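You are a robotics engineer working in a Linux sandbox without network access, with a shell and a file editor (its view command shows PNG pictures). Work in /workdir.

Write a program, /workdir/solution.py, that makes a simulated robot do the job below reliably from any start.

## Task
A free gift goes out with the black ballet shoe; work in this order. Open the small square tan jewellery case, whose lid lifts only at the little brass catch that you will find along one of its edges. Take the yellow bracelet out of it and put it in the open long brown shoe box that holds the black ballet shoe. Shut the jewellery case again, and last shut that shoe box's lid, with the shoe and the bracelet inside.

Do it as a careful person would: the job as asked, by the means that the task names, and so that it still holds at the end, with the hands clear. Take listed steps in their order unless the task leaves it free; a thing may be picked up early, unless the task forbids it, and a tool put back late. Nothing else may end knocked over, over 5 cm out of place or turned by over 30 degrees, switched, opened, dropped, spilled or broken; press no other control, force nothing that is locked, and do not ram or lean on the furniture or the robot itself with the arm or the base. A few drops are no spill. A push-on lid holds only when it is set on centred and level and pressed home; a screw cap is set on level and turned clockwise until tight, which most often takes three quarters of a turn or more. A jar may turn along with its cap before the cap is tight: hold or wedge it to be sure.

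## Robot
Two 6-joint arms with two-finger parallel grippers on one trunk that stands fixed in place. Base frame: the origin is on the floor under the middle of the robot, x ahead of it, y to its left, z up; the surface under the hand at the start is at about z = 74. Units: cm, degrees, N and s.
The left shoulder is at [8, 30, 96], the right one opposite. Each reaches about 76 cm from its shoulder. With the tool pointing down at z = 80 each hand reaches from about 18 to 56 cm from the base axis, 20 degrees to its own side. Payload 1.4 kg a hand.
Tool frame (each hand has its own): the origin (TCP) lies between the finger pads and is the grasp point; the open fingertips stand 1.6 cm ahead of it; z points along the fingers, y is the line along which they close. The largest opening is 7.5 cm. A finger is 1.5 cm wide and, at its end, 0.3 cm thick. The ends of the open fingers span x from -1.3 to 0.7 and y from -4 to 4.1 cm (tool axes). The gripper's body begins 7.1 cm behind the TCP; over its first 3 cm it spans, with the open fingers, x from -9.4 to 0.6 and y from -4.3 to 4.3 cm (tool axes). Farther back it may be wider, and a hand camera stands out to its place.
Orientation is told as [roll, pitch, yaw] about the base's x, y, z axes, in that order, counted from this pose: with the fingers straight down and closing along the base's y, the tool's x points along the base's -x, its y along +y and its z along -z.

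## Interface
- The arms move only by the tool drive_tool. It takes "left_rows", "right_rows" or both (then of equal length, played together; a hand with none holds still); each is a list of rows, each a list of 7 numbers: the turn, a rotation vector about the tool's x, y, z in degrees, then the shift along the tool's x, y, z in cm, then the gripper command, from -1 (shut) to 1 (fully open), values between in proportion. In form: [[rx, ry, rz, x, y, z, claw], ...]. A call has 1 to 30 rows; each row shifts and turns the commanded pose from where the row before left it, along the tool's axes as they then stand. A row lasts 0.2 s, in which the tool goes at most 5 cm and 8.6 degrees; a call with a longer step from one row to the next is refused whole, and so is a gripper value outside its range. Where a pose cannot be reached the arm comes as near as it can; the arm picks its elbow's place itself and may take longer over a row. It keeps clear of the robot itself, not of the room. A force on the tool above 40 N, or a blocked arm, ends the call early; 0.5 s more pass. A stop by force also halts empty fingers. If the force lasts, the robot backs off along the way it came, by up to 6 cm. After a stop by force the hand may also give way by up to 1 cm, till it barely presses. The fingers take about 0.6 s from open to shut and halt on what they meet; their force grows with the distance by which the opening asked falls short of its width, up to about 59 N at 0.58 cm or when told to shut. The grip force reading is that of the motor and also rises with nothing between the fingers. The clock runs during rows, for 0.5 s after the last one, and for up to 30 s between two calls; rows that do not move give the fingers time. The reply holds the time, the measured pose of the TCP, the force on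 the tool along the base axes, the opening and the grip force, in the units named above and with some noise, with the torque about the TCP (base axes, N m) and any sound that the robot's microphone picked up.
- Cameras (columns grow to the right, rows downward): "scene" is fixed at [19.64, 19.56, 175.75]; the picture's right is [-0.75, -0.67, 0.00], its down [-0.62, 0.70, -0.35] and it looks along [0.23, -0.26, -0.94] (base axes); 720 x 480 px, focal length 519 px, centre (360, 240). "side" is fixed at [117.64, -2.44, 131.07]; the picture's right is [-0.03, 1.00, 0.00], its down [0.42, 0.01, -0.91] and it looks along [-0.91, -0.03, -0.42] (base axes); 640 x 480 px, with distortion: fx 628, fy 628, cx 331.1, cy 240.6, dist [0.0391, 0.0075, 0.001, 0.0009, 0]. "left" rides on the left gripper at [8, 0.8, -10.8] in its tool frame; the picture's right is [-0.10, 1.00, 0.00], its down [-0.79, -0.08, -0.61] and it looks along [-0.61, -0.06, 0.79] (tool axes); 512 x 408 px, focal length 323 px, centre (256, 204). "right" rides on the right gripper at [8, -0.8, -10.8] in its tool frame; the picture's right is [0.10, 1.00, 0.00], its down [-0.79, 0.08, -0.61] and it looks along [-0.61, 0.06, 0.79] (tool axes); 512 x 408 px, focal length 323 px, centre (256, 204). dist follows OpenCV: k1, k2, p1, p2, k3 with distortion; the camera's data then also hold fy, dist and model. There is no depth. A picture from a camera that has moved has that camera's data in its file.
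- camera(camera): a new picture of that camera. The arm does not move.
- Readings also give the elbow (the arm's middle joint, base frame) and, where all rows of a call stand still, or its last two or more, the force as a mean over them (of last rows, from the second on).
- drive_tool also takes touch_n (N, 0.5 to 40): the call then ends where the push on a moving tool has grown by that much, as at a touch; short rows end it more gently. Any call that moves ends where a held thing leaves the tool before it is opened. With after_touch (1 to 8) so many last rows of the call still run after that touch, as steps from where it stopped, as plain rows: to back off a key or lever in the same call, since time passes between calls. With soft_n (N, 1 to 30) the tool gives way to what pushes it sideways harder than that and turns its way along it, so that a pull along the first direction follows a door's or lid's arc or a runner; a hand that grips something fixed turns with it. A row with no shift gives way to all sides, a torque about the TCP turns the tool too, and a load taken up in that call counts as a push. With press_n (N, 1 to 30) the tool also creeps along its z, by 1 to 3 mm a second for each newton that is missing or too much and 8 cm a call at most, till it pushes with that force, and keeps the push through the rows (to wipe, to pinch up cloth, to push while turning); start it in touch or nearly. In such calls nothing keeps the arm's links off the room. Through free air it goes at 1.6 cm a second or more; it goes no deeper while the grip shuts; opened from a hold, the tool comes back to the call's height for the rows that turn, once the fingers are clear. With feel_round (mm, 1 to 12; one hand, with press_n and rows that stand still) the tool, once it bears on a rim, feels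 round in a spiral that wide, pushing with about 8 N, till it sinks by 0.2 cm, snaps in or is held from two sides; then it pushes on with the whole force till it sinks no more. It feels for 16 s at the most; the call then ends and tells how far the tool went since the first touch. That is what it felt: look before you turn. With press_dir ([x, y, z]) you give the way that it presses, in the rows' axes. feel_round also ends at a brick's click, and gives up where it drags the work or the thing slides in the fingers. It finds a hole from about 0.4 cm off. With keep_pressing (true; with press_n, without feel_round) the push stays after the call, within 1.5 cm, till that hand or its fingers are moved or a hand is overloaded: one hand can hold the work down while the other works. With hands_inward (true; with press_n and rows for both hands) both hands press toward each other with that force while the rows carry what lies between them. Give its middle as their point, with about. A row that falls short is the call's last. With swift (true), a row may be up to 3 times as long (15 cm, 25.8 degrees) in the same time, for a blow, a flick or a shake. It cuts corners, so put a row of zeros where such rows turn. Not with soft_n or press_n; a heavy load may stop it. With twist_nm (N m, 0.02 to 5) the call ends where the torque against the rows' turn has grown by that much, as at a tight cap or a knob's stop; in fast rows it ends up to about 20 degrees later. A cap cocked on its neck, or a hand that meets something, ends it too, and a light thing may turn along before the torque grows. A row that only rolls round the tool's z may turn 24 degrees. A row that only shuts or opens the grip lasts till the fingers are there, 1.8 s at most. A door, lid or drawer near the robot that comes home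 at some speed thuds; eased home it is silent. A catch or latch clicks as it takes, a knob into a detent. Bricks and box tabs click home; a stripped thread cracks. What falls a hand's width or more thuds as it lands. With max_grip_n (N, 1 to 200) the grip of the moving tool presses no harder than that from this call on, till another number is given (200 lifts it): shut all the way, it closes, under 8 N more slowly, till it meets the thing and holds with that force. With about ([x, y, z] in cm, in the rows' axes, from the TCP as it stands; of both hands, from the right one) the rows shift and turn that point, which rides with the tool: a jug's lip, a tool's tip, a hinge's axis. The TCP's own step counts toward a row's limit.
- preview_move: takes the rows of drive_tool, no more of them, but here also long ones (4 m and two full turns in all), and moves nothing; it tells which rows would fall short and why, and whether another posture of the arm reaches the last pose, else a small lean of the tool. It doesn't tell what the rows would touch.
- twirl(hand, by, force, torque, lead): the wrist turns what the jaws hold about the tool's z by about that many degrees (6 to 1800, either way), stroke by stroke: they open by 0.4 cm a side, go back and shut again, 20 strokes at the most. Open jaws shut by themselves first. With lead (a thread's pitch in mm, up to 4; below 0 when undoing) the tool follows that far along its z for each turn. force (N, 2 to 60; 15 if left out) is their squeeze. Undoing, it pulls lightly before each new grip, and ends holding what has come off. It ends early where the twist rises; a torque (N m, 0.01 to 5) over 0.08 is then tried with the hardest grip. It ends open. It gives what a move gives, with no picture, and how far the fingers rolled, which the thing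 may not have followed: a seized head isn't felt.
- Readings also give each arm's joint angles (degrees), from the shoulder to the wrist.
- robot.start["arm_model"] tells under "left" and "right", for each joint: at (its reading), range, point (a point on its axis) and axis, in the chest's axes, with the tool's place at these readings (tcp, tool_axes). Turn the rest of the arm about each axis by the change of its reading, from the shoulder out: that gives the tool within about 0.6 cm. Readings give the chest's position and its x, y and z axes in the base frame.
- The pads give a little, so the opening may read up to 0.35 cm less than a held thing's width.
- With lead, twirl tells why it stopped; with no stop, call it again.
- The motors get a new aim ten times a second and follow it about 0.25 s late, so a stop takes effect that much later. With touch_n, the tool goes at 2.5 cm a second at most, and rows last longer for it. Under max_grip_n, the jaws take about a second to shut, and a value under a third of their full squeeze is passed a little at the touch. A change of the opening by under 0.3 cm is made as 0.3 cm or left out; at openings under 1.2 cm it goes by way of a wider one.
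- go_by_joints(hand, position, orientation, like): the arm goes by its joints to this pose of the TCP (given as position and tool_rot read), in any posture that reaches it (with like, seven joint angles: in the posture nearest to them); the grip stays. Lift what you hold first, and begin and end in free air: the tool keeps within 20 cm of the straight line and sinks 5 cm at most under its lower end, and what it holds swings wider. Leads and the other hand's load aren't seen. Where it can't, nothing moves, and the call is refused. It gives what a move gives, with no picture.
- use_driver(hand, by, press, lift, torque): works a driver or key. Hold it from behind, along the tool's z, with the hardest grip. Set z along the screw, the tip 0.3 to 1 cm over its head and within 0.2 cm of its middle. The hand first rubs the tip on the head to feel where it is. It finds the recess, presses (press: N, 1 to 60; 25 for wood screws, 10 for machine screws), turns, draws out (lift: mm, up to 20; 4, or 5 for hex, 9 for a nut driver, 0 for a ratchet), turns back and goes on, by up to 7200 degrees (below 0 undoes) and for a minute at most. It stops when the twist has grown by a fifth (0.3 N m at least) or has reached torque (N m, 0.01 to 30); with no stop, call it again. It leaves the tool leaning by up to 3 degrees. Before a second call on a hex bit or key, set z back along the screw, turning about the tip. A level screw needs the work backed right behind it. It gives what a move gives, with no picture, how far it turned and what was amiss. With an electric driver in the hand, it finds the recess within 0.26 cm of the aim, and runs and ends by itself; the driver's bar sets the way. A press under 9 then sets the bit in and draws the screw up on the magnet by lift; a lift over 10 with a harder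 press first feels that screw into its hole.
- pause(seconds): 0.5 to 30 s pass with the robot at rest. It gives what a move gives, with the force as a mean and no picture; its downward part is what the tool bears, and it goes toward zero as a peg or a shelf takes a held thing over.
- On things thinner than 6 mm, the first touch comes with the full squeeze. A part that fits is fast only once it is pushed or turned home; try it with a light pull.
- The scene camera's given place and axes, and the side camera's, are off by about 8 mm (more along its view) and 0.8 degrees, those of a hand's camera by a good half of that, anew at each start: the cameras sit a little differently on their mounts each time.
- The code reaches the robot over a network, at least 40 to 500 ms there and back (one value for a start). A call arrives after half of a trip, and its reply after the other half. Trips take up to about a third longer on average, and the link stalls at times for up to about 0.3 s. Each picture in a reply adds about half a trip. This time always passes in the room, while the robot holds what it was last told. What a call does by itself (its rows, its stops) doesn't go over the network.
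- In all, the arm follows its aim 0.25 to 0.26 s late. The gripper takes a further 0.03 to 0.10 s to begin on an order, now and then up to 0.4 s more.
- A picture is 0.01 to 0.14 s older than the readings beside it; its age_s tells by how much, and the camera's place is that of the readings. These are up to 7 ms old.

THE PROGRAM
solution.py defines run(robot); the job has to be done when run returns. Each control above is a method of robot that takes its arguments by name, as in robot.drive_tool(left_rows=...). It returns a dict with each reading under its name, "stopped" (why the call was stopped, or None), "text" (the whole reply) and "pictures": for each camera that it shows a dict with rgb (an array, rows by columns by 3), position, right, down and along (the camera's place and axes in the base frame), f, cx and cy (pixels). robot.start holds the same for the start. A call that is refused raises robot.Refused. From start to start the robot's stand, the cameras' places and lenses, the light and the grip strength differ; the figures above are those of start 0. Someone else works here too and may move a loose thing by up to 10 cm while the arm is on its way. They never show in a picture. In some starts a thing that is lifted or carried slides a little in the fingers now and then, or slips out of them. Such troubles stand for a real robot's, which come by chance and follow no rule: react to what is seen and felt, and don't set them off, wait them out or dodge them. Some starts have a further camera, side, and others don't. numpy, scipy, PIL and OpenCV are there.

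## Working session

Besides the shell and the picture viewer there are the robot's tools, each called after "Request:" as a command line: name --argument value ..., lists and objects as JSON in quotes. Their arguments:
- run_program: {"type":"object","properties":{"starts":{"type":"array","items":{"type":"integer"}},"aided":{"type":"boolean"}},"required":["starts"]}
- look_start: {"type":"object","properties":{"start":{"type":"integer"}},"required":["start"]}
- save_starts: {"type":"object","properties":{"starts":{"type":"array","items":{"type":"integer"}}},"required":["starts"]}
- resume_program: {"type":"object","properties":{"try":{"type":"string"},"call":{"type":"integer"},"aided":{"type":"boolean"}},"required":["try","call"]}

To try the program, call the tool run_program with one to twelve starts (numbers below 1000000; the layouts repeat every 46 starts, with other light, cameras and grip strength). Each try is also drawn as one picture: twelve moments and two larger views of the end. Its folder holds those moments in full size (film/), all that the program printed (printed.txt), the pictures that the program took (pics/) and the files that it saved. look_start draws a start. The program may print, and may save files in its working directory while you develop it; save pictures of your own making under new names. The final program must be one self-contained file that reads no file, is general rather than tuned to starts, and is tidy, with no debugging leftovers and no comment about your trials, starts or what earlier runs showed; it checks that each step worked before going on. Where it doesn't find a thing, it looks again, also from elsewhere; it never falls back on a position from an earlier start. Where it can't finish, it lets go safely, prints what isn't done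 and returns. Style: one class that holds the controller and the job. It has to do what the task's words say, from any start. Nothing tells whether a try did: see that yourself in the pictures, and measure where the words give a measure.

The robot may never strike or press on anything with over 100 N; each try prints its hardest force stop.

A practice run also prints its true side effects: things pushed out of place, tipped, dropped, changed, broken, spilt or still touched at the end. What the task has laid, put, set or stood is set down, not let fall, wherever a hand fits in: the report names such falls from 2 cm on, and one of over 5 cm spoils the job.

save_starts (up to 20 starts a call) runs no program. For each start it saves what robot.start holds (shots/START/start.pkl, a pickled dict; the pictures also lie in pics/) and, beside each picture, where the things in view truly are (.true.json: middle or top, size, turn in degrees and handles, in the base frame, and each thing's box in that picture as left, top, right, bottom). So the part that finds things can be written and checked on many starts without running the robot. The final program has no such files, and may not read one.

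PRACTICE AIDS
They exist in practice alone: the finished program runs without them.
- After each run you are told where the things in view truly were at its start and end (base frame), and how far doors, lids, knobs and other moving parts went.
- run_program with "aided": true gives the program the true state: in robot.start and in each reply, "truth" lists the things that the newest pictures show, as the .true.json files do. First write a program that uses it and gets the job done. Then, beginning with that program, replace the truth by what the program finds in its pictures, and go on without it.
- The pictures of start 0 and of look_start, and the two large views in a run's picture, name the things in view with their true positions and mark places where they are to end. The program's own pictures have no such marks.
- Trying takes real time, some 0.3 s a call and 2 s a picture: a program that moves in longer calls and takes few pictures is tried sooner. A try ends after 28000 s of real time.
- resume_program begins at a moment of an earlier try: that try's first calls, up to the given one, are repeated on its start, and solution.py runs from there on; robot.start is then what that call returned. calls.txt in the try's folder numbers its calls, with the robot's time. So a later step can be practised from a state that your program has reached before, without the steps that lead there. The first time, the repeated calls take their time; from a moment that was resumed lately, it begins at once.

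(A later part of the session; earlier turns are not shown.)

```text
truly, at the end (base frame, cm): jewelry case lid middle [52.6, -19.1, 78.0], turned to -0.0 degrees (shut 0.0, open 100.0); long shoe box top [46.9, 16.2, 74.3], turned -95.0 degrees; long shoe box lid middle [47.0, 16.9, 84.3], turned to -0.0 degrees (shut 0.0, open 150.0); jewelry case middle [52.6, -19.0, 75.4], turned 3.0 degrees; slide sandal middle [49.9, 30.4, 87.5], turned -91.0 degrees; long shoe box middle [46.1, 16.3, 79.1], turned -95.0 degrees; narrow shoe box lid middle [52.3, 30.6, 84.2], turned to -0.0 degrees (shut 0.0, open 150.0); ballet shoe middle [46.9, 16.0, 77.4], turned -90.0 degrees; wash dish middle [85.0, -22.0, 76.3], turned -90.0 degrees; narrow shoe box middle [52.3, 29.9, 79.1], turned -93.0 degrees; UV shoe sanitizer middle [88.2, -41.0, 81.7], turned -90.0 degrees; sneaker middle [54.3, 44.9, 92.8], turned -87.0 degrees; worn shoe box lid middle [78.0, 5.2, 84.2], turned to -0.0 degrees (shut 0.0, open 150.0); UV shoe sanitizer lid middle [91.8, -41.0, 90.4], turned to -0.0 degrees (shut 0.0, open 105.0); jewelled sandal middle [79.2, 7.5, 86.7], turned -96.0 degrees; small carton lid middle [55.8, 48.2, 86.8], turned to -0.0 degrees (shut 0.0, open 150.0)
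truly, parts that move: jewelry case lid turns from 0 (shut) to 100 (open) degrees: -0 at the start, -0 to 98.5 on the way, -0 at the end; long shoe box lid turns from 0 (shut) to 150 (open) degrees: 120 at the start, -0 to 120.1 on the way, -0 at the end; narrow shoe box lid turns from 0 (shut) to 150 (open) degrees: -0 at the start, -0 to -0 on the way, -0 at the end; small carton lid turns from 0 (shut) to 150 (open) degrees: -0 at the start, -0 to -0 on the way, -0 at the end; UV shoe sanitizer start key slides from 0 (shut) to 5 (open) mm: -0 at the start, -0 to -0 on the way, -0 at the end; worn shoe box lid turns from 0 (shut) to 150 (open) degrees: -0 at the start, -0 to -0 on the way, -0 at the end; UV shoe sanitizer lid turns from 0 (shut) to 105 (open) degrees: -0 at the start, -0 to -0 on the way, -0 at the end
Done: the bracelet is in the shoe box, and both lids are shut.

start 146: the program ran to its end; ended at 271 s after 126 calls; force stops 0; side effects: none; picture: runs/033_start146/film.png
truly, at the start (base frame, cm): jewelry case lid middle [53.0, -25.1, 78.0], turned to -0.0 degrees (shut 0.0, open 100.0); long shoe box top [46.9, 11.2, 74.3], turned -96.0 degrees; long shoe box lid middle [46.0, 1.4, 90.6], turned to 120.0 degrees (shut 0.0, open 150.0); slide sandal middle [49.9, 25.4, 87.5], turned -91.0 degrees; jewelry case middle [53.0, -25.0, 75.4], turned 0.0 degrees; narrow shoe box lid middle [52.3, 25.6, 84.2], turned to -0.0 degrees (shut 0.0, open 150.0); narrow shoe box middle [52.3, 24.9, 79.1], turned -93.0 degrees; sneaker middle [54.3, 39.9, 92.8], turned -87.0 degrees; long shoe box middle [46.1, 11.3, 79.1], turned -96.0 degrees; ballet shoe middle [46.9, 10.9, 77.4], turned -90.0 degrees; small carton lid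 middle [55.8, 43.2, 86.8], turned to -0.0 degrees (shut 0.0, open 150.0); small carton middle [55.8, 44.0, 80.3], turned -89.0 degrees; ballet shoe middle [62.0, 52.6, 90.9], turned -88.0 degrees
truly, at the end (base frame, cm): jewelry case lid middle [53.3, -24.7, 78.0], turned to -0.0 degrees (shut 0.0, open 100.0); long shoe box lid middle [47.0, 11.9, 84.3], turned to -0.0 degrees (shut 0.0, open 150.0); jewelry case middle [53.3, -24.6, 75.4], turned 2.0 degrees; slide sandal middle [49.9, 25.4, 87.5], turned -91.0 degrees; long shoe box middle [46.1, 11.3, 79.1], turned -96.0 degrees; ballet shoe middle [46.9, 10.9, 77.4], turned -90.0 degrees; narrow shoe box lid middle [52.3, 25.6, 84.2], turned to -0.0 degrees (shut 0.0, open 150.0); narrow shoe box middle [52.3, 24.9, 79.1], turned -93.0 degrees; wash dish middle [85.0, -27.0, 76.3], turned -90.0 degrees; sneaker middle [54.3, 39.9, 92.8], turned -87.0 degrees; UV shoe sanitizer middle [88.2, -46.0, 81.7], turned -90.0 degrees; worn shoe box lid middle [78.0, 0.2, 84.2], turned to -0.0 degrees (shut 0.0, open 150.0); jewelled sandal middle [79.2, 2.5, 86.7], turned -96.0 degrees; small carton lid middle [55.8, 43.2, 86.8], turned to -0.0 degrees (shut 0.0, open 150.0); UV shoe sanitizer lid middle [91.8, -46.0, 90.4], turned to -0.0 degrees (shut 0.0, open 105.0)
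truly, parts that move: jewelry case lid turns from 0 (shut) to 100 (open) degrees: -0 at the start, -0 to 89.8 on the way, -0 at the end; long shoe box lid turns from 0 (shut) to 150 (open) degrees: 120 at the start, -0 to 120.1 on the way, -0 at the end; narrow shoe box lid turns from 0 (shut) to 150 (open) degrees: -0 at the start, -0 to -0 on the way, -0 at the end; small carton lid turns from 0 (shut) to 150 (open) degrees: -0 at the start, -0 to -0 on the way, -0 at the end; UV shoe sanitizer start key slides from 0 (shut) to 5 (open) mm: -0 at the start, -0 to -0 on the way, -0 at the end; worn shoe box lid turns from 0 (shut) to 150 (open) degrees: -0 at the start, -0 to -0 on the way, -0 at the end; UV shoe sanitizer lid turns from 0 (shut) to 105 (open) degrees: -0 at the start, -0 to -0 on the way, -0 at the end
Done: the bracelet is in the shoe box, and both lids are shut.

start 147: the program ran to its end; ended at 240 s after 123 calls; force stops 0; side effects: none; picture: runs/033_start147/film.png
truly, at the start (base frame, cm): jewelry case lid middle [48.0, -20.1, 78.0], turned to -0.0 degrees (shut 0.0, open 100.0); long shoe box top [41.9, 16.2, 74.3], turned -96.0 degrees; long shoe box lid middle [41.0, 6.4, 90.6], turned to 120.0 degrees (shut 0.0, open 150.0); slide sandal middle [44.9, 30.4, 87.5], turned -91.0 degrees; narrow shoe box lid middle [47.3, 30.6, 84.2], turned to -0.0 degrees (shut 0.0, open 150.0); jewelry case middle [48.0, -20.0, 75.4], turned 0.0 degrees; narrow shoe box middle [47.3, 29.9, 79.1], turned -93.0 degrees; long shoe box middle [41.1, 16.3, 79.1], turned -96.0 degrees; ballet shoe middle [41.9, 15.9, 77.4], turned -90.0 degrees; sneaker middle [49.3, 44.9, 92.8], turned -87.0 degrees; small carton lid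 middle [50.8, 48.2, 86.8], turned to -0.0 degrees (shut 0.0, open 150.0); small carton middle [50.8, 49.0, 80.3], turned -89.0 degrees; UV shoe sanitizer start key middle [64.4, -47.0, 79.6], slid to -0.0 (shut 0.0, open 0.5); UV shoe sanitizer middle [83.2, -41.0, 81.7], turned -90.0 degrees; wash dish middle [80.0, -22.0, 76.3], turned -90.0 degrees
truly, at the end (base frame, cm): jewelry case lid middle [48.3, -20.2, 78.0], turned to -0.0 degrees (shut 0.0, open 100.0); long shoe box lid middle [42.0, 16.9, 84.3], turned to -0.0 degrees (shut 0.0, open 150.0); jewelry case middle [48.3, -20.1, 75.4], turned 1.0 degrees; slide sandal middle [44.9, 30.4, 87.5], turned -91.0 degrees; UV shoe sanitizer start key middle [64.4, -47.0, 79.6], slid to -0.0 (shut 0.0, open 0.5); long shoe box middle [41.1, 16.3, 79.1], turned -95.0 degrees; ballet shoe middle [41.9, 15.9, 77.4], turned -90.0 degrees; narrow shoe box lid middle [47.3, 30.6, 84.2], turned to -0.0 degrees (shut 0.0, open 150.0); narrow shoe box middle [47.3, 29.9, 79.1], turned -93.0 degrees; UV shoe sanitizer middle [83.2, -41.0, 81.7], turned -90.0 degrees; worn shoe box lid middle [73.0, 5.2, 84.2], turned to -0.0 degrees (shut 0.0, open 150.0); sneaker middle [49.3, 44.9, 92.8], turned -87.0 degrees; UV shoe sanitizer lid middle [86.8, -41.0, 90.4], turned to -0.0 degrees (shut 0.0, open 105.0); jewelled sandal middle [74.2, 7.5, 86.7], turned -96.0 degrees; small carton lid middle [50.8, 48.2, 86.8], turned to -0.0 degrees (shut 0.0, open 150.0); worn shoe box middle [73.8, 7.4, 79.1], turned -96.0 degrees
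truly, parts that move: jewelry case lid turns from 0 (shut) to 100 (open) degrees: -0 at the start, -0 to 97.1 on the way, -0 at the end; long shoe box lid turns from 0 (shut) to 150 (open) degrees: 120 at the start, -0 to 120.1 on the way, -0 at the end; narrow shoe box lid turns from 0 (shut) to 150 (open) degrees: -0 at the start, -0 to -0 on the way, -0 at the end; small carton lid turns from 0 (shut) to 150 (open) degrees: -0 at the start, -0 to -0 on the way, -0 at the end; UV shoe sanitizer start key slides from 0 (shut) to 5 (open) mm: -0 at the start, -0 to -0 on the way, -0 at the end; worn shoe box lid turns from 0 (shut) to 150 (open) degrees: -0 at the start, -0 to -0 on the way, -0 at the end; UV shoe sanitizer lid turns from 0 (shut) to 105 (open) degrees: -0 at the start, -0 to -0 on the way, -0 at the end
Done: the bracelet is in the shoe box, and both lids are shut.

start 148: the program ran to its end; ended at 226 s after 126 calls; force stops 0; side effects: none; picture: runs/033_start148/film.png
truly, at the start (base frame, cm): jewelry case lid middle [53.0, -15.1, 78.0], turned to -0.0 degrees (shut 0.0, open 100.0); long shoe box top [46.9, 21.2, 74.3], turned -96.0 degrees; long shoe box lid middle [46.0, 11.4, 90.6], turned to 120.0 degrees (shut 0.0, open 150.0); slide sandal middle [49.9, 35.4, 87.5], turned -91.0 degrees; narrow shoe box lid middle [52.3, 35.6, 84.2], turned to -0.0 degrees (shut 0.0, open 150.0); long shoe box middle [46.1, 21.3, 79.1], turned -96.0 degrees; ballet shoe middle [46.9, 20.9, 77.4], turned -90.0 degrees; narrow shoe box middle [52.3, 34.9, 79.1], turned -93.0 degrees; jewelry case middle [53.0, -15.0, 75.4], turned 0.0 degrees; sneaker middle [54.3, 49.9, 92.8], turned -87.0 degrees; small carton lid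 middle [55.8, 53.2, 86.8], turned to -0.0 degrees (shut 0.0, open 150.0); small carton middle [55.8, 54.0, 80.3], turned -89.0 degrees; jewelled sandal middle [79.2, 12.5, 86.7], turned -96.0 degrees; worn shoe box lid middle [78.0, 10.2, 84.2], turned to -0.0 degrees (shut 0.0, open 150.0); worn shoe box middle [78.8, 12.4, 79.1], turned -96.0 degrees
truly, at the end (base frame, cm): jewelry case lid middle [52.9, -15.1, 78.0], turned to -0.0 degrees (shut 0.0, open 100.0); long shoe box top [46.9, 21.2, 74.3], turned -95.0 degrees; long shoe box lid middle [47.0, 21.9, 84.3], turned to -0.0 degrees (shut 0.0, open 150.0); jewelry case middle [52.9, -15.0, 75.4], turned 0.0 degrees; slide sandal middle [49.9, 35.4, 87.5], turned -91.0 degrees; long shoe box middle [46.1, 21.3, 79.1], turned -95.0 degrees; ballet shoe middle [46.9, 20.9, 77.4], turned -90.0 degrees; narrow shoe box lid middle [52.3, 35.6, 84.2], turned to -0.0 degrees (shut 0.0, open 150.0); wash dish middle [85.0, -17.0, 76.3], turned -90.0 degrees; narrow shoe box middle [52.3, 34.9, 79.1], turned -93.0 degrees; UV shoe sanitizer middle [88.2, -36.0, 81.7], turned -90.0 degrees; sneaker middle [54.3, 49.9, 92.8], turned -87.0 degrees; UV shoe sanitizer lid middle [91.8, -36.0, 90.4], turned to -0.0 degrees (shut 0.0, open 105.0); worn shoe box lid middle [78.0, 10.2, 84.2], turned to -0.0 degrees (shut 0.0, open 150.0); small carton lid middle [55.8, 53.2, 86.8], turned to -0.0 degrees (shut 0.0, open 150.0); jewelled sandal middle [79.2, 12.5, 86.7], turned -96.0 degrees
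truly, parts that move: jewelry case lid turns from 0 (shut) to 100 (open) degrees: -0 at the start, -0 to 94.7 on the way, -0 at the end; long shoe box lid turns from 0 (shut) to 150 (open) degrees: 120 at the start, -0 to 120.1 on the way, -0 at the end; narrow shoe box lid turns from 0 (shut) to 150 (open) degrees: -0 at the start, -0 to -0 on the way, -0 at the end; small carton lid turns from 0 (shut) to 150 (open) degrees: -0 at the start, -0 to -0 on the way, -0 at the end; worn shoe box lid turns from 0 (shut) to 150 (open) degrees: -0 at the start, -0 to -0 on the way, -0 at the end; UV shoe sanitizer start key slides from 0 (shut) to 5 (open) mm: -0 at the start, -0 to -0 on the way, -0 at the end; UV shoe sanitizer lid turns from 0 (shut) to 105 (open) degrees: -0 at the start, -0 to -0 on the way, -0 at the end
Done: the bracelet is in the shoe box, and both lids are shut.

start 149: the program ran to its end; ended at 212 s after 129 calls; force stops 0; side effects: none; picture: runs/033_start149/film.png
truly, at the start (base frame, cm): jewelry case lid middle [53.0, -20.1, 78.0], turned to -0.0 degrees (shut 0.0, open 100.0); long shoe box top [46.9, 16.2, 74.3], turned -96.0 degrees; long shoe box lid middle [46.0, 6.4, 90.6], turned to 120.0 degrees (shut 0.0, open 150.0); slide sandal middle [49.9, 30.4, 87.5], turned -91.0 degrees; narrow shoe box lid middle [52.3, 30.6, 84.2], turned to -0.0 degrees (shut 0.0, open 150.0); narrow shoe box middle [52.3, 29.9, 79.1], turned -93.0 degrees; long shoe box middle [46.1, 16.3, 79.1], turned -96.0 degrees; ballet shoe middle [46.9, 15.9, 77.4], turned -90.0 degrees; jewelry case middle [53.0, -20.0, 75.4], turned 0.0 degrees; sneaker middle [54.3, 44.9, 92.8], turned -87.0 degrees; small carton lid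 middle [55.8, 48.2, 86.8], turned to -0.0 degrees (shut 0.0, open 150.0); small carton middle [55.8, 49.0, 80.3], turned -89.0 degrees; UV shoe sanitizer start key middle [69.4, -47.0, 79.6], slid to -0.0 (shut 0.0, open 0.5); jewelled sandal middle [79.2, 7.5, 86.7], turned -96.0 degrees
truly, at the end (base frame, cm): jewelry case lid middle [53.2, -20.5, 78.0], turned to -0.0 degrees (shut 0.0, open 100.0); long shoe box top [46.9, 16.2, 74.3], turned -95.0 degrees; long shoe box lid middle [47.0, 16.9, 84.3], turned to -0.0 degrees (shut 0.0, open 150.0); jewelry case middle [53.2, -20.4, 75.4], turned -1.0 degrees; slide sandal middle [49.9, 30.4, 87.5], turned -91.0 degrees; long shoe box middle [46.1, 16.3, 79.1], turned -95.0 degrees; ballet shoe middle [46.9, 15.9, 77.4], turned -90.0 degrees; narrow shoe box lid middle [52.3, 30.6, 84.2], turned to -0.0 degrees (shut 0.0, open 150.0); narrow shoe box middle [52.3, 29.9, 79.1], turned -93.0 degrees; wash dish middle [85.0, -22.0, 76.3], turned -90.0 degrees; sneaker middle [54.3, 44.9, 92.8], turned -87.0 degrees; UV shoe sanitizer middle [88.2, -41.0, 81.7], turned -90.0 degrees; worn shoe box lid middle [78.0, 5.2, 84.2], turned to -0.0 degrees (shut 0.0, open 150.0); small carton lid middle [55.8, 48.2, 86.8], turned to -0.0 degrees (shut 0.0, open 150.0); UV shoe sanitizer lid middle [91.8, -41.0, 90.4], turned to -0.0 degrees (shut 0.0, open 105.0); jewelled sandal middle [79.2, 7.5, 86.7], turned -96.0 degrees
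truly, parts that move: jewelry case lid turns from 0 (shut) to 100 (open) degrees: -0 at the start, -0 to 94.8 on the way, -0 at the end; long shoe box lid turns from 0 (shut) to 150 (open) degrees: 120 at the start, -0 to 120.1 on the way, -0 at the end; narrow shoe box lid turns from 0 (shut) to 150 (open) degrees: -0 at the start, -0 to -0 on the way, -0 at the end; small carton lid turns from 0 (shut) to 150 (open) degrees: -0 at the start, -0 to -0 on the way, -0 at the end; UV shoe sanitizer start key slides from 0 (shut) to 5 (open) mm: -0 at the start, -0 to -0 on the way, -0 at the end; worn shoe box lid turns from 0 (shut) to 150 (open) degrees: -0 at the start, -0 to -0 on the way, -0 at the end; UV shoe sanitizer lid turns from 0 (shut) to 105 (open) degrees: -0 at the start, -0 to -0 on the way, -0 at the end
Done: the bracelet is in the shoe box, and both lids are shut.

start 150: the program ran to its end; ended at 238 s after 124 calls; force stops 0; side effects: none; picture: runs/033_start150/film.png
truly, at the start (base frame, cm): jewelry case lid middle [53.0, -25.1, 78.0], turned to -0.0 degrees (shut 0.0, open 100.0); long shoe box top [46.9, 11.2, 74.3], turned -96.0 degrees; long shoe box lid middle [46.0, 1.4, 90.6], turned to 120.0 degrees (shut 0.0, open 150.0); slide sandal middle [49.9, 25.4, 87.5], turned -91.0 degrees; jewelry case middle [53.0, -25.0, 75.4], turned 0.0 degrees; narrow shoe box lid middle [52.3, 25.6, 84.2], turned to -0.0 degrees (shut 0.0, open 150.0); narrow shoe box middle [52.3, 24.9, 79.1], turned -93.0 degrees; sneaker middle [54.3, 39.9, 92.8], turned -87.0 degrees; long shoe box middle [46.1, 11.3, 79.1], turned -96.0 degrees; ballet shoe middle [46.9, 10.9, 77.4], turned -90.0 degrees; small carton lid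 middle [55.8, 43.2, 86.8], turned to -0.0 degrees (shut 0.0, open 150.0); small carton middle [55.8, 44.0, 80.3], turned -89.0 degrees; UV shoe sanitizer start key middle [69.4, -52.0, 79.6], slid to -0.0 (shut 0.0, open 0.5)
truly, at the end (base frame, cm): jewelry case lid middle [53.0, -24.1, 78.0], turned to -0.0 degrees (shut 0.0, open 100.0); long shoe box top [46.9, 11.2, 74.3], turned -95.0 degrees; long shoe box lid middle [47.0, 11.9, 84.3], turned to -0.0 degrees (shut 0.0, open 150.0); jewelry case middle [53.0, -24.0, 75.4], turned -2.0 degrees; slide sandal middle [49.9, 25.4, 87.5], turned -91.0 degrees; long shoe box middle [46.1, 11.3, 79.1], turned -95.0 degrees; UV shoe sanitizer start key middle [69.4, -52.0, 79.6], slid to -0.0 (shut 0.0, open 0.5); ballet shoe middle [46.9, 10.9, 77.4], turned -90.0 degrees; narrow shoe box lid middle [52.3, 25.6, 84.2], turned to -0.0 degrees (shut 0.0, open 150.0); narrow shoe box middle [52.3, 24.9, 79.1], turned -93.0 degrees; sneaker middle [54.3, 39.9, 92.8], turned -87.0 degrees; UV shoe sanitizer middle [88.2, -46.0, 81.7], turned -90.0 degrees; worn shoe box lid middle [78.0, 0.2, 84.2], turned to -0.0 degrees (shut 0.0, open 150.0); jewelled sandal middle [79.2, 2.5, 86.7], turned -96.0 degrees; small carton lid middle [55.8, 43.2, 86.8], turned to -0.0 degrees (shut 0.0, open 150.0); UV shoe sanitizer lid middle [91.8, -46.0, 90.4], turned to -0.0 degrees (shut 0.0, open 105.0)
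truly, parts that move: jewelry case lid turns from 0 (shut) to 100 (open) degrees: -0 at the start, -0 to 100 on the way, -0 at the end; long shoe box lid turns from 0 (shut) to 150 (open) degrees: 120 at the start, -0 to 120.1 on the way, -0 at the end; narrow shoe box lid turns from 0 (shut) to 150 (open) degrees: -0 at the start, -0 to -0 on the way, -0 at the end; small carton lid turns from 0 (shut) to 150 (open) degrees: -0 at the start, -0 to -0 on the way, -0 at the end; UV shoe sanitizer start key slides from 0 (shut) to 5 (open) mm: -0 at the start, -0 to -0 on the way, -0 at the end; worn shoe box lid turns from 0 (shut) to 150 (open) degrees: -0 at the start, -0 to -0 on the way, -0 at the end; UV shoe sanitizer lid turns from 0 (shut) to 105 (open) degrees: -0 at the start, -0 to -0 on the way, -0 at the end
Done: the bracelet is in the shoe box, and both lids are shut.

start 151: the program ran to its end; ended at 219 s after 121 calls; force stops 0; side effects: none; picture: runs/033_start151/film.png
truly, at the start (base frame, cm): jewelry case lid middle [48.0, -20.1, 78.0], turned to -0.0 degrees (shut 0.0, open 100.0); long shoe box top [41.9, 16.2, 74.3], turned -96.0 degrees; long shoe box lid middle [41.0, 6.4, 90.6], turned to 120.0 degrees (shut 0.0, open 150.0); slide sandal middle [44.9, 30.4, 87.5], turned -91.0 degrees; narrow shoe box lid middle [47.3, 30.6, 84.2], turned to -0.0 degrees (shut 0.0, open 150.0); jewelry case middle [48.0, -20.0, 75.4], turned 0.0 degrees; narrow shoe box middle [47.3, 29.9, 79.1], turned -93.0 degrees; long shoe box middle [41.1, 16.3, 79.1], turned -96.0 degrees; ballet shoe middle [41.9, 15.9, 77.4], turned -90.0 degrees; sneaker middle [49.3, 44.9, 92.8], turned -87.0 degrees; small carton lid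 middle [50.8, 48.2, 86.8], turned to -0.0 degrees (shut 0.0, open 150.0); small carton middle [50.8, 49.0, 80.3], turned -89.0 degrees; UV shoe sanitizer start key middle [64.4, -47.0, 79.6], slid to -0.0 (shut 0.0, open 0.5); UV shoe sanitizer middle [83.2, -41.0, 81.7], turned -90.0 degrees; wash dish middle [80.0, -22.0, 76.3], turned -90.0 degrees
truly, at the end (base frame, cm): jewelry case lid middle [47.7, -19.2, 78.0], turned to -0.0 degrees (shut 0.0, open 100.0); long shoe box top [41.9, 16.2, 74.3], turned -95.0 degrees; long shoe box lid middle [42.0, 16.9, 84.3], turned to -0.0 degrees (shut 0.0, open 150.0); jewelry case middle [47.7, -19.1, 75.4], turned -1.0 degrees; slide sandal middle [44.9, 30.4, 87.5], turned -91.0 degrees; long shoe box middle [41.1, 16.3, 79.1], turned -95.0 degrees; narrow shoe box lid middle [47.3, 30.6, 84.2], turned to -0.0 degrees (shut 0.0, open 150.0); UV shoe sanitizer start key middle [64.4, -47.0, 79.6], slid to -0.0 (shut 0.0, open 0.5); ballet shoe middle [41.9, 15.9, 77.4], turned -90.0 degrees; narrow shoe box middle [47.3, 29.9, 79.1], turned -93.0 degrees; wash dish middle [80.0, -22.0, 76.3], turned -90.0 degrees; UV shoe sanitizer middle [83.2, -41.0, 81.7], turned -90.0 degrees; sneaker middle [49.3, 44.9, 92.8], turned -87.0 degrees; worn shoe box lid middle [73.0, 5.2, 84.2], turned to -0.0 degrees (shut 0.0, open 150.0); jewelled sandal middle [74.2, 7.5, 86.7], turned -96.0 degrees; UV shoe sanitizer lid middle [86.8, -41.0, 90.4], turned to -0.0 degrees (shut 0.0, open 105.0)
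truly, parts that move: jewelry case lid turns from 0 (shut) to 100 (open) degrees: -0 at the start, -0 to 100 on the way, -0 at the end; long shoe box lid turns from 0 (shut) to 150 (open) degrees: 120 at the start, -0 to 120.1 on the way, -0 at the end; narrow shoe box lid turns from 0 (shut) to 150 (open) degrees: -0 at the start, -0 to -0 on the way, -0 at the end; small carton lid turns from 0 (shut) to 150 (open) degrees: -0 at the start, -0 to -0 on the way, -0 at the end; UV shoe sanitizer start key slides from 0 (shut) to 5 (open) mm: -0 at the start, -0 to -0 on the way, -0 at the end; worn shoe box lid turns from 0 (shut) to 150 (open) degrees: -0 at the start, -0 to -0 on the way, -0 at the end; UV shoe sanitizer lid turns from 0 (shut) to 105 (open) degrees: -0 at the start, -0 to -0 on the way, -0 at the end
Done: the bracelet is in the shoe box, and both lids are shut.

start 152: the program ran to its end; ended at 227 s after 122 calls; force stops 0; side effects: none; picture: runs/033_start152/film.png
truly, at the start (base frame, cm): jewelry case lid middle [53.0, -15.1, 78.0], turned to -0.0 degrees (shut 0.0, open 100.0); long shoe box top [46.9, 21.2, 74.3], turned -96.0 degrees; long shoe box lid middle [46.0, 11.4, 90.6], turned to 120.0 degrees (shut 0.0, open 150.0); slide sandal middle [49.9, 35.4, 87.5], turned -91.0 degrees; narrow shoe box lid middle [52.3, 35.6, 84.2], turned to -0.0 degrees (shut 0.0, open 150.0); long shoe box middle [46.1, 21.3, 79.1], turned -96.0 degrees; ballet shoe middle [46.9, 20.9, 77.4], turned -90.0 degrees; narrow shoe box middle [52.3, 34.9, 79.1], turned -93.0 degrees; jewelry case middle [53.0, -15.0, 75.4], turned 0.0 degrees; sneaker middle [54.3, 49.9, 92.8], turned -87.0 degrees; small carton lid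 middle [55.8, 53.2, 86.8], turned to -0.0 degrees (shut 0.0, open 150.0); small carton middle [55.8, 54.0, 80.3], turned -89.0 degrees; UV shoe sanitizer start key middle [69.4, -42.0, 79.6], slid to -0.0 (shut 0.0, open 0.5); jewelled sandal middle [79.2, 12.5, 86.7], turned -96.0 degrees; worn shoe box lid middle [78.0, 10.2, 84.2], turned to -0.0 degrees (shut 0.0, open 150.0); worn shoe box middle [78.8, 12.4, 79.1], turned -96.0 degrees
truly, at the end (base frame, cm): jewelry case lid middle [53.0, -14.8, 78.0], turned to -0.0 degrees (shut 0.0, open 100.0); long shoe box lid middle [47.0, 21.9, 84.3], turned to -0.0 degrees (shut 0.0, open 150.0); jewelry case middle [53.0, -14.8, 75.4], turned 0.0 degrees; slide sandal middle [49.9, 35.4, 87.5], turned -91.0 degrees; long shoe box middle [46.1, 21.3, 79.1], turned -95.0 degrees; ballet shoe middle [46.9, 20.9, 77.4], turned -90.0 degrees; narrow shoe box lid middle [52.3, 35.6, 84.2], turned to -0.0 degrees (shut 0.0, open 150.0); wash dish middle [85.0, -17.0, 76.3], turned -90.0 degrees; UV shoe sanitizer middle [88.2, -36.0, 81.7], turned -90.0 degrees; narrow shoe box middle [52.3, 34.9, 79.1], turned -93.0 degrees; UV shoe sanitizer lid middle [91.8, -36.0, 90.4], turned to -0.0 degrees (shut 0.0, open 105.0); sneaker middle [54.3, 49.9, 92.8], turned -87.0 degrees; worn shoe box lid middle [78.0, 10.2, 84.2], turned to -0.0 degrees (shut 0.0, open 150.0); jewelled sandal middle [79.2, 12.5, 86.7], turned -96.0 degrees; small carton lid middle [55.8, 53.2, 86.8], turned to -0.0 degrees (shut 0.0, open 150.0); worn shoe box middle [78.8, 12.4, 79.1], turned -96.0 degrees
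truly, parts that move: jewelry case lid turns from 0 (shut) to 100 (open) degrees: -0 at the start, -0 to 96 on the way, -0 at the end; long shoe box lid turns from 0 (shut) to 150 (open) degrees: 120 at the start, -0 to 120.1 on the way, -0 at the end; narrow shoe box lid turns from 0 (shut) to 150 (open) degrees: -0 at the start, -0 to -0 on the way, -0 at the end; small carton lid turns from 0 (shut) to 150 (open) degrees: -0 at the start, -0 to -0 on the way, -0 at the end; UV shoe sanitizer start key slides from 0 (shut) to 5 (open) mm: -0 at the start, -0 to -0 on the way, -0 at the end; worn shoe box lid turns from 0 (shut) to 150 (open) degrees: -0 at the start, -0 to -0 on the way, -0 at the end; UV shoe sanitizer lid turns from 0 (shut) to 105 (open) degrees: -0 at the start, -0 to -0 on the way, -0 at the end
Done: the bracelet is in the shoe box, and both lids are shut.

start 153: the program ran to its end; ended at 204 s after 120 calls; force stops 0; side effects: none; picture: runs/033_start153/film.png
truly, at the start (base frame, cm): jewelry case lid middle [53.0, -20.1, 78.0], turned to -0.0 degrees (shut 0.0, open 100.0); long shoe box top [46.9, 16.2, 74.3], turned -96.0 degrees; long shoe box lid middle [46.0, 6.4, 90.6], turned to 120.0 degrees (shut 0.0, open 150.0); slide sandal middle [49.9, 30.4, 87.5], turned -91.0 degrees; narrow shoe box lid middle [52.3, 30.6, 84.2], turned to -0.0 degrees (shut 0.0, open 150.0); narrow shoe box middle [52.3, 29.9, 79.1], turned -93.0 degrees; long shoe box middle [46.1, 16.3, 79.1], turned -96.0 degrees; ballet shoe middle [46.9, 15.9, 77.4], turned -90.0 degrees; jewelry case middle [53.0, -20.0, 75.4], turned 0.0 degrees; sneaker middle [54.3, 44.9, 92.8], turned -87.0 degrees; small carton lid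 middle [55.8, 48.2, 86.8], turned to -0.0 degrees (shut 0.0, open 150.0); small carton middle [55.8, 49.0, 80.3], turned -89.0 degrees; UV shoe sanitizer start key middle [69.4, -47.0, 79.6], slid to -0.0 (shut 0.0, open 0.5); ballet shoe middle [62.0, 57.6, 90.9], turned -88.0 degrees; jewelled sandal middle [79.2, 7.5, 86.7], turned -96.0 degrees
truly, at the end (base frame, cm): jewelry case lid middle [53.0, -20.0, 78.0], turned to -0.0 degrees (shut 0.0, open 100.0); long shoe box lid middle [47.0, 16.9, 84.3], turned to -0.0 degrees (shut 0.0, open 150.0); jewelry case middle [53.0, -20.0, 75.4], turned 0.0 degrees; slide sandal middle [49.9, 30.4, 87.5], turned -91.0 degrees; long shoe box middle [46.1, 16.3, 79.1], turned -96.0 degrees; ballet shoe middle [46.9, 15.9, 77.4], turned -90.0 degrees; narrow shoe box lid middle [52.3, 30.6, 84.2], turned to -0.0 degrees (shut 0.0, open 150.0); narrow shoe box middle [52.3, 29.9, 79.1], turned -93.0 degrees; wash dish middle [85.0, -22.0, 76.3], turned -90.0 degrees; UV shoe sanitizer middle [88.2, -41.0, 81.7], turned -90.0 degrees; sneaker middle [54.3, 44.9, 92.8], turned -87.0 degrees; UV shoe sanitizer lid middle [91.8, -41.0, 90.4], turned to -0.0 degrees (shut 0.0, open 105.0); worn shoe box lid middle [78.0, 5.2, 84.2], turned to -0.0 degrees (shut 0.0, open 150.0); small carton lid middle [55.8, 48.2, 86.8], turned to -0.0 degrees (shut 0.0, open 150.0); jewelled sandal middle [79.2, 7.5, 86.7], turned -96.0 degrees
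truly, parts that move: jewelry case lid turns from 0 (shut) to 100 (open) degrees: -0 at the start, -0 to 95.9 on the way, -0 at the end; long shoe box lid turns from 0 (shut) to 150 (open) degrees: 120 at the start, -0 to 120.1 on the way, -0 at the end; narrow shoe box lid turns from 0 (shut) to 150 (open) degrees: -0 at the start, -0 to -0 on the way, -0 at the end; small carton lid turns from 0 (shut) to 150 (open) degrees: -0 at the start, -0 to -0 on the way, -0 at the end; UV shoe sanitizer start key slides from 0 (shut) to 5 (open) mm: -0 at the start, -0 to -0 on the way, -0 at the end; UV shoe sanitizer lid turns from 0 (shut) to 105 (open) degrees: -0 at the start, -0 to -0 on the way, -0 at the end; worn shoe box lid turns from 0 (shut) to 150 (open) degrees: -0 at the start, -0 to -0 on the way, -0 at the end
Done: the bracelet is in the shoe box, and both lids are shut.
```

```bash
cd /workdir; ls runs/033_start142/pics | tail -8; cat runs/033_*/printed.txt | sort | uniq -c; python3 - <<'E'
import cv2,glob,numpy as np
ims=[]
for d in sorted(glob.glob('/workdir/runs/033_start*')):
    f=sorted(glob.glob(d+'/pics/*_left.png'))[-3]
    im=cv2.imread(f)[0:280,110:450].copy(); cv2.putText(im,d.split('start')[1],(4,20),0,.7,(0,255,0),2); ims.append(im)
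cv2.imwrite('/tmp/o.png',np.vstack([np.hstack(ims[i:i+4]) for i in range(0,len(ims),4)]))
E
```

```text
135_left.json
135_left.png
137_left.json
137_left.png
140_left.json
140_left.png
150_left.json
150_left.png
     12 Done: the bracelet is in the shoe box, and both lids are shut.
```

View /tmp/o.png

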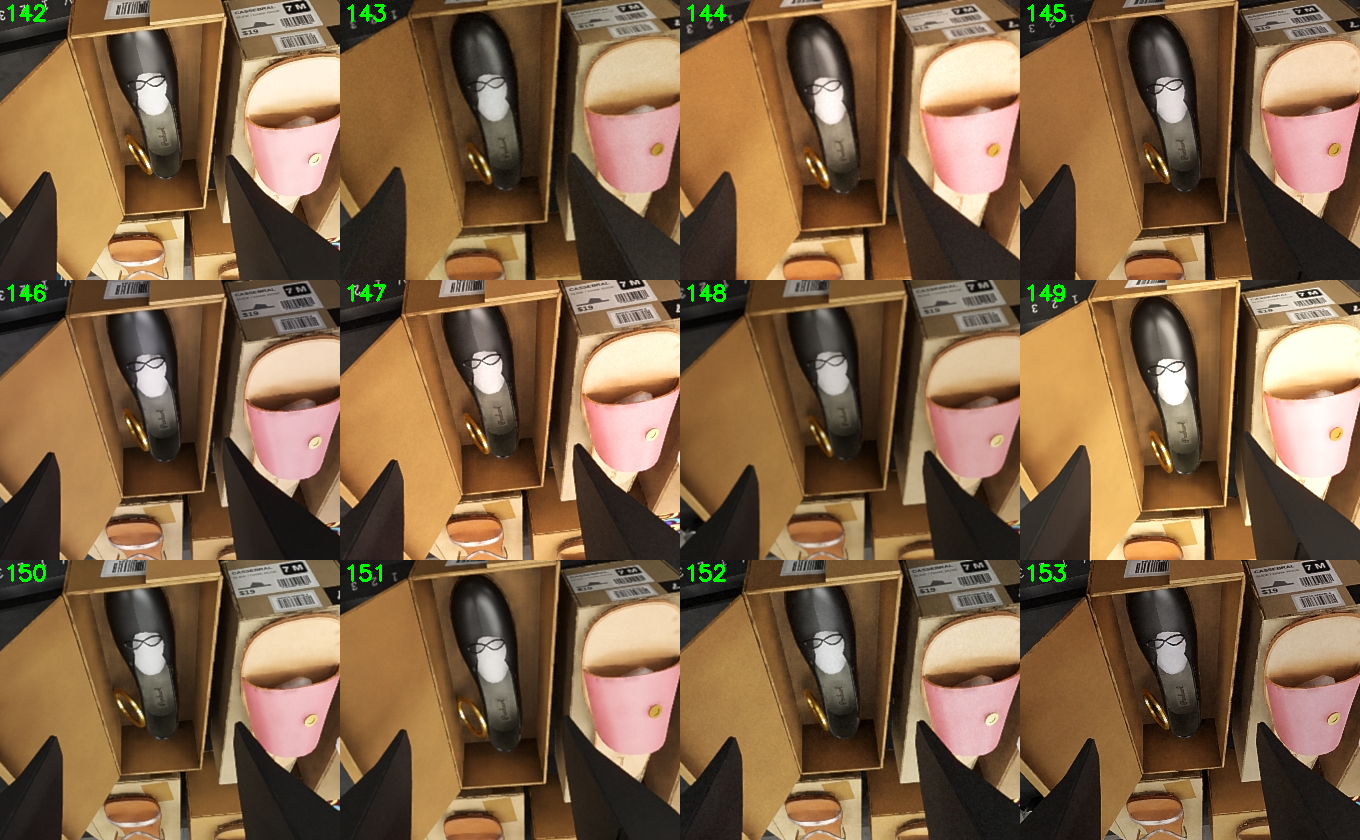

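View /workdir/runs/033_start150/film.png

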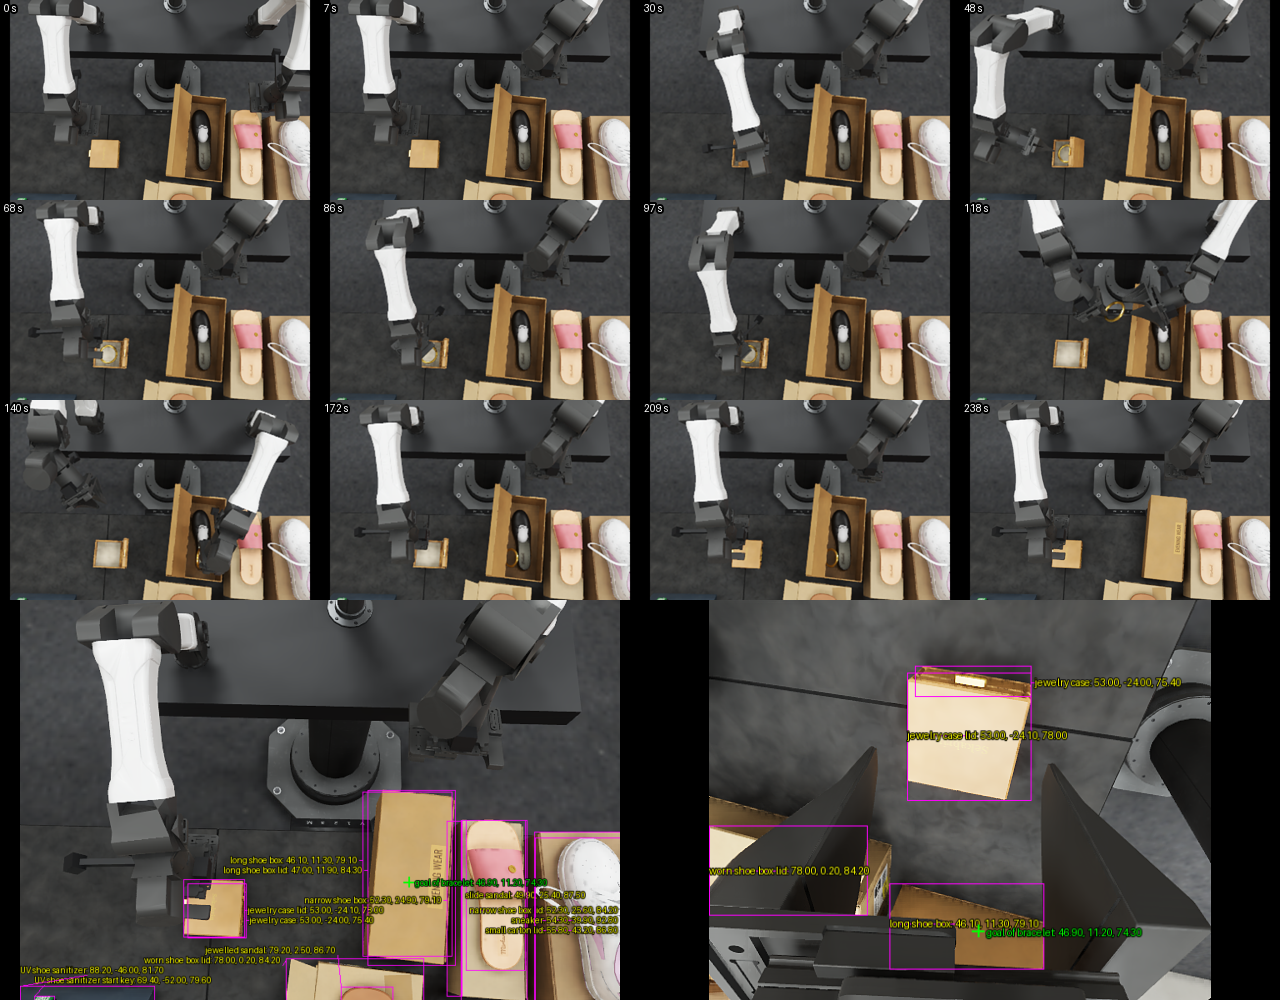

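Request:
run_program --starts '[2718,31415,57721,161803,299792,414213,602214,662607,732050,866025,910938,980665]'

```text
start 2718: the program ran to its end; ended at 229 s after 123 calls; force stops 0; side effects: none; picture: runs/034_start2718/film.png
truly, at the start (base frame, cm): jewelry case lid middle [53.0, -25.1, 78.0], turned to -0.0 degrees (shut 0.0, open 100.0); long shoe box top [46.9, 11.2, 74.3], turned -96.0 degrees; long shoe box lid middle [46.0, 1.4, 90.6], turned to 120.0 degrees (shut 0.0, open 150.0); slide sandal middle [49.9, 25.4, 87.5], turned -91.0 degrees; jewelry case middle [53.0, -25.0, 75.4], turned 0.0 degrees; narrow shoe box lid middle [52.3, 25.6, 84.2], turned to -0.0 degrees (shut 0.0, open 150.0); narrow shoe box middle [52.3, 24.9, 79.1], turned -93.0 degrees; sneaker middle [54.3, 39.9, 92.8], turned -87.0 degrees; long shoe box middle [46.1, 11.3, 79.1], turned -96.0 degrees; ballet shoe middle [46.9, 10.9, 77.4], turned -90.0 degrees; small carton lid middle [55.8, 43.2, 86.8], turned to -0.0 degrees (shut 0.0, open 150.0); small carton middle [55.8, 44.0, 80.3], turned -89.0 degrees; UV shoe sanitizer start key middle [69.4, -52.0, 79.6], slid to -0.0 (shut 0.0, open 0.5)
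truly, at the end (base frame, cm): jewelry case lid middle [52.7, -24.5, 78.0], turned to -0.0 degrees (shut 0.0, open 100.0); long shoe box lid middle [47.0, 11.9, 84.3], turned to -0.0 degrees (shut 0.0, open 150.0); jewelry case middle [52.7, -24.4, 75.4], turned 2.0 degrees; slide sandal middle [49.9, 25.4, 87.5], turned -91.0 degrees; UV shoe sanitizer start key middle [69.4, -52.0, 79.6], slid to -0.0 (shut 0.0, open 0.5); long shoe box middle [46.1, 11.3, 79.1], turned -96.0 degrees; ballet shoe middle [46.9, 10.9, 77.4], turned -90.0 degrees; narrow shoe box lid middle [52.3, 25.6, 84.2], turned to -0.0 degrees (shut 0.0, open 150.0); narrow shoe box middle [52.3, 24.9, 79.1], turned -93.0 degrees; wash dish middle [85.0, -27.0, 76.3], turned -90.0 degrees; UV shoe sanitizer middle [88.2, -46.0, 81.7], turned -90.0 degrees; sneaker middle [54.3, 39.9, 92.8], turned -87.0 degrees; worn shoe box lid middle [78.0, 0.2, 84.2], turned to -0.0 degrees (shut 0.0, open 150.0); UV shoe sanitizer lid middle [91.8, -46.0, 90.4], turned to -0.0 degrees (shut 0.0, open 105.0); jewelled sandal middle [79.2, 2.5, 86.7], turned -96.0 degrees; small carton lid middle [55.8, 43.2, 86.8], turned to -0.0 degrees (shut 0.0, open 150.0)
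truly, parts that move: jewelry case lid turns from 0 (shut) to 100 (open) degrees: -0 at the start, -0 to 98 on the way, -0 at the end; long shoe box lid turns from 0 (shut) to 150 (open) degrees: 120 at the start, -0 to 120.1 on the way, -0 at the end; narrow shoe box lid turns from 0 (shut) to 150 (open) degrees: -0 at the start, -0 to -0 on the way, -0 at the end; small carton lid turns from 0 (shut) to 150 (open) degrees: -0 at the start, -0 to -0 on the way, -0 at the end; UV shoe sanitizer start key slides from 0 (shut) to 5 (open) mm: -0 at the start, -0 to -0 on the way, -0 at the end; worn shoe box lid turns from 0 (shut) to 150 (open) degrees: -0 at the start, -0 to -0 on the way, -0 at the end; UV shoe sanitizer lid turns from 0 (shut) to 105 (open) degrees: -0 at the start, -0 to -0 on the way, -0 at the end
Done: the bracelet is in the shoe box, and both lids are shut.

start 31415: the program ran to its end; ended at 214 s after 127 calls; force stops 0; side effects: none; picture: runs/034_start31415/film.png
truly, at the start (base frame, cm): jewelry case lid middle [53.0, -20.1, 78.0], turned to -0.0 degrees (shut 0.0, open 100.0); long shoe box top [46.9, 16.2, 74.3], turned -96.0 degrees; long shoe box lid middle [46.0, 6.4, 90.6], turned to 120.0 degrees (shut 0.0, open 150.0); slide sandal middle [49.9, 30.4, 87.5], turned -91.0 degrees; narrow shoe box lid middle [52.3, 30.6, 84.2], turned to -0.0 degrees (shut 0.0, open 150.0); narrow shoe box middle [52.3, 29.9, 79.1], turned -93.0 degrees; long shoe box middle [46.1, 16.3, 79.1], turned -96.0 degrees; ballet shoe middle [46.9, 15.9, 77.4], turned -90.0 degrees; jewelry case middle [53.0, -20.0, 75.4], turned 0.0 degrees; sneaker middle [54.3, 44.9, 92.8], turned -87.0 degrees; small carton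 lid middle [55.8, 48.2, 86.8], turned to -0.0 degrees (shut 0.0, open 150.0); small carton middle [55.8, 49.0, 80.3], turned -89.0 degrees; ballet shoe middle [62.0, 57.6, 90.9], turned -88.0 degrees; UV shoe sanitizer start key middle [69.4, -47.0, 79.6], slid to -0.0 (shut 0.0, open 0.5); jewelled sandal middle [79.2, 7.5, 86.7], turned -96.0 degrees
truly, at the end (base frame, cm): jewelry case lid middle [53.0, -18.7, 78.0], turned to -0.0 degrees (shut 0.0, open 100.0); long shoe box lid middle [47.0, 16.9, 84.3], turned to -0.0 degrees (shut 0.0, open 150.0); jewelry case middle [53.0, -18.6, 75.4], turned 4.0 degrees; slide sandal middle [49.9, 30.4, 87.5], turned -91.0 degrees; long shoe box middle [46.1, 16.3, 79.1], turned -96.0 degrees; ballet shoe middle [46.9, 15.9, 77.4], turned -90.0 degrees; narrow shoe box lid middle [52.3, 30.6, 84.2], turned to -0.0 degrees (shut 0.0, open 150.0); wash dish middle [85.0, -22.0, 76.3], turned -90.0 degrees; narrow shoe box middle [52.3, 29.9, 79.1], turned -93.0 degrees; UV shoe sanitizer middle [88.2, -41.0, 81.7], turned -90.0 degrees; sneaker middle [54.3, 44.9, 92.8], turned -87.0 degrees; worn shoe box lid middle [78.0, 5.2, 84.2], turned to -0.0 degrees (shut 0.0, open 150.0); UV shoe sanitizer lid middle [91.8, -41.0, 90.4], turned to -0.0 degrees (shut 0.0, open 105.0); jewelled sandal middle [79.2, 7.5, 86.7], turned -96.0 degrees; small carton lid middle [55.8, 48.2, 86.8], turned to -0.0 degrees (shut 0.0, open 150.0); worn shoe box middle [78.8, 7.4, 79.1], turned -96.0 degrees
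truly, parts that move: jewelry case lid turns from 0 (shut) to 100 (open) degrees: -0 at the start, -0 to 92.1 on the way, -0 at the end; long shoe box lid turns from 0 (shut) to 150 (open) degrees: 120 at the start, -0 to 120.1 on the way, -0 at the end; narrow shoe box lid turns from 0 (shut) to 150 (open) degrees: -0 at the start, -0 to -0 on the way, -0 at the end; small carton lid turns from 0 (shut) to 150 (open) degrees: -0 at the start, -0 to -0 on the way, -0 at the end; UV shoe sanitizer start key slides from 0 (shut) to 5 (open) mm: -0 at the start, -0 to -0 on the way, -0 at the end; worn shoe box lid turns from 0 (shut) to 150 (open) degrees: -0 at the start, -0 to -0 on the way, -0 at the end; UV shoe sanitizer lid turns from 0 (shut) to 105 (open) degrees: -0 at the start, -0 to -0 on the way, -0 at the end
Done: the bracelet is in the shoe box, and both lids are shut.

start 57721: the program ran to its end; ended at 204 s after 114 calls; force stops 0; side effects: none; picture: runs/034_start57721/film.png
truly, at the start (base frame, cm): jewelry case lid middle [53.0, -20.1, 78.0], turned to -0.0 degrees (shut 0.0, open 100.0); long shoe box top [46.9, 16.2, 74.3], turned -96.0 degrees; long shoe box lid middle [46.0, 6.4, 90.6], turned to 120.0 degrees (shut 0.0, open 150.0); slide sandal middle [49.9, 30.4, 87.5], turned -91.0 degrees; narrow shoe box lid middle [52.3, 30.6, 84.2], turned to -0.0 degrees (shut 0.0, open 150.0); narrow shoe box middle [52.3, 29.9, 79.1], turned -93.0 degrees; long shoe box middle [46.1, 16.3, 79.1], turned -96.0 degrees; ballet shoe middle [46.9, 15.9, 77.4], turned -90.0 degrees; jewelry case middle [53.0, -20.0, 75.4], turned 0.0 degrees; sneaker middle [54.3, 44.9, 92.8], turned -87.0 degrees; small carton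 lid middle [55.8, 48.2, 86.8], turned to -0.0 degrees (shut 0.0, open 150.0); small carton middle [55.8, 49.0, 80.3], turned -89.0 degrees; ballet shoe middle [62.0, 57.6, 90.9], turned -88.0 degrees; jewelled sandal middle [79.2, 7.5, 86.7], turned -96.0 degrees
truly, at the end (base frame, cm): jewelry case lid middle [53.3, -20.6, 78.0], turned to -0.0 degrees (shut 0.0, open 100.0); long shoe box lid middle [47.0, 16.9, 84.3], turned to -0.0 degrees (shut 0.0, open 150.0); jewelry case middle [53.3, -20.5, 75.4], turned 1.0 degrees; slide sandal middle [49.9, 30.4, 87.5], turned -91.0 degrees; long shoe box middle [46.1, 16.3, 79.1], turned -95.0 degrees; narrow shoe box lid middle [52.3, 30.6, 84.2], turned to -0.0 degrees (shut 0.0, open 150.0); ballet shoe middle [46.9, 16.0, 77.4], turned -90.0 degrees; narrow shoe box middle [52.3, 29.9, 79.1], turned -93.0 degrees; wash dish middle [85.0, -22.0, 76.3], turned -90.0 degrees; sneaker middle [54.3, 44.9, 92.8], turned -87.0 degrees; UV shoe sanitizer middle [88.2, -41.0, 81.7], turned -90.0 degrees; worn shoe box lid middle [78.0, 5.2, 84.2], turned to -0.0 degrees (shut 0.0, open 150.0); small carton lid middle [55.8, 48.2, 86.8], turned to -0.0 degrees (shut 0.0, open 150.0); jewelled sandal middle [79.2, 7.5, 86.7], turned -96.0 degrees; UV shoe sanitizer lid middle [91.8, -41.0, 90.4], turned to -0.0 degrees (shut 0.0, open 105.0)
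truly, parts that move: jewelry case lid turns from 0 (shut) to 100 (open) degrees: -0 at the start, -0 to 95 on the way, -0 at the end; long shoe box lid turns from 0 (shut) to 150 (open) degrees: 120 at the start, -0 to 120.1 on the way, -0 at the end; narrow shoe box lid turns from 0 (shut) to 150 (open) degrees: -0 at the start, -0 to -0 on the way, -0 at the end; small carton lid turns from 0 (shut) to 150 (open) degrees: -0 at the start, -0 to -0 on the way, -0 at the end; UV shoe sanitizer lid turns from 0 (shut) to 105 (open) degrees: -0 at the start, -0 to -0 on the way, -0 at the end; worn shoe box lid turns from 0 (shut) to 150 (open) degrees: -0 at the start, -0 to -0 on the way, -0 at the end; UV shoe sanitizer start key slides from 0 (shut) to 5 (open) mm: -0 at the start, -0 to -0 on the way, -0 at the end
Done: the bracelet is in the shoe box, and both lids are shut.

start 161803: the program ran to its end; ended at 229 s after 122 calls; force stops 0; side effects: none; picture: runs/034_start161803/film.png
truly, at the start (base frame, cm): jewelry case lid middle [48.0, -20.1, 78.0], turned to -0.0 degrees (shut 0.0, open 100.0); long shoe box top [41.9, 16.2, 74.3], turned -96.0 degrees; long shoe box lid middle [41.0, 6.4, 90.6], turned to 120.0 degrees (shut 0.0, open 150.0); slide sandal middle [44.9, 30.4, 87.5], turned -91.0 degrees; narrow shoe box lid middle [47.3, 30.6, 84.2], turned to -0.0 degrees (shut 0.0, open 150.0); jewelry case middle [48.0, -20.0, 75.4], turned 0.0 degrees; narrow shoe box middle [47.3, 29.9, 79.1], turned -93.0 degrees; long shoe box middle [41.1, 16.3, 79.1], turned -96.0 degrees; ballet shoe middle [41.9, 15.9, 77.4], turned -90.0 degrees; sneaker middle [49.3, 44.9, 92.8], turned -87.0 degrees; small carton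 lid middle [50.8, 48.2, 86.8], turned to -0.0 degrees (shut 0.0, open 150.0); small carton middle [50.8, 49.0, 80.3], turned -89.0 degrees; ballet shoe middle [57.0, 57.6, 90.9], turned -88.0 degrees; UV shoe sanitizer middle [83.2, -41.0, 81.7], turned -90.0 degrees; wash dish middle [80.0, -22.0, 76.3], turned -90.0 degrees
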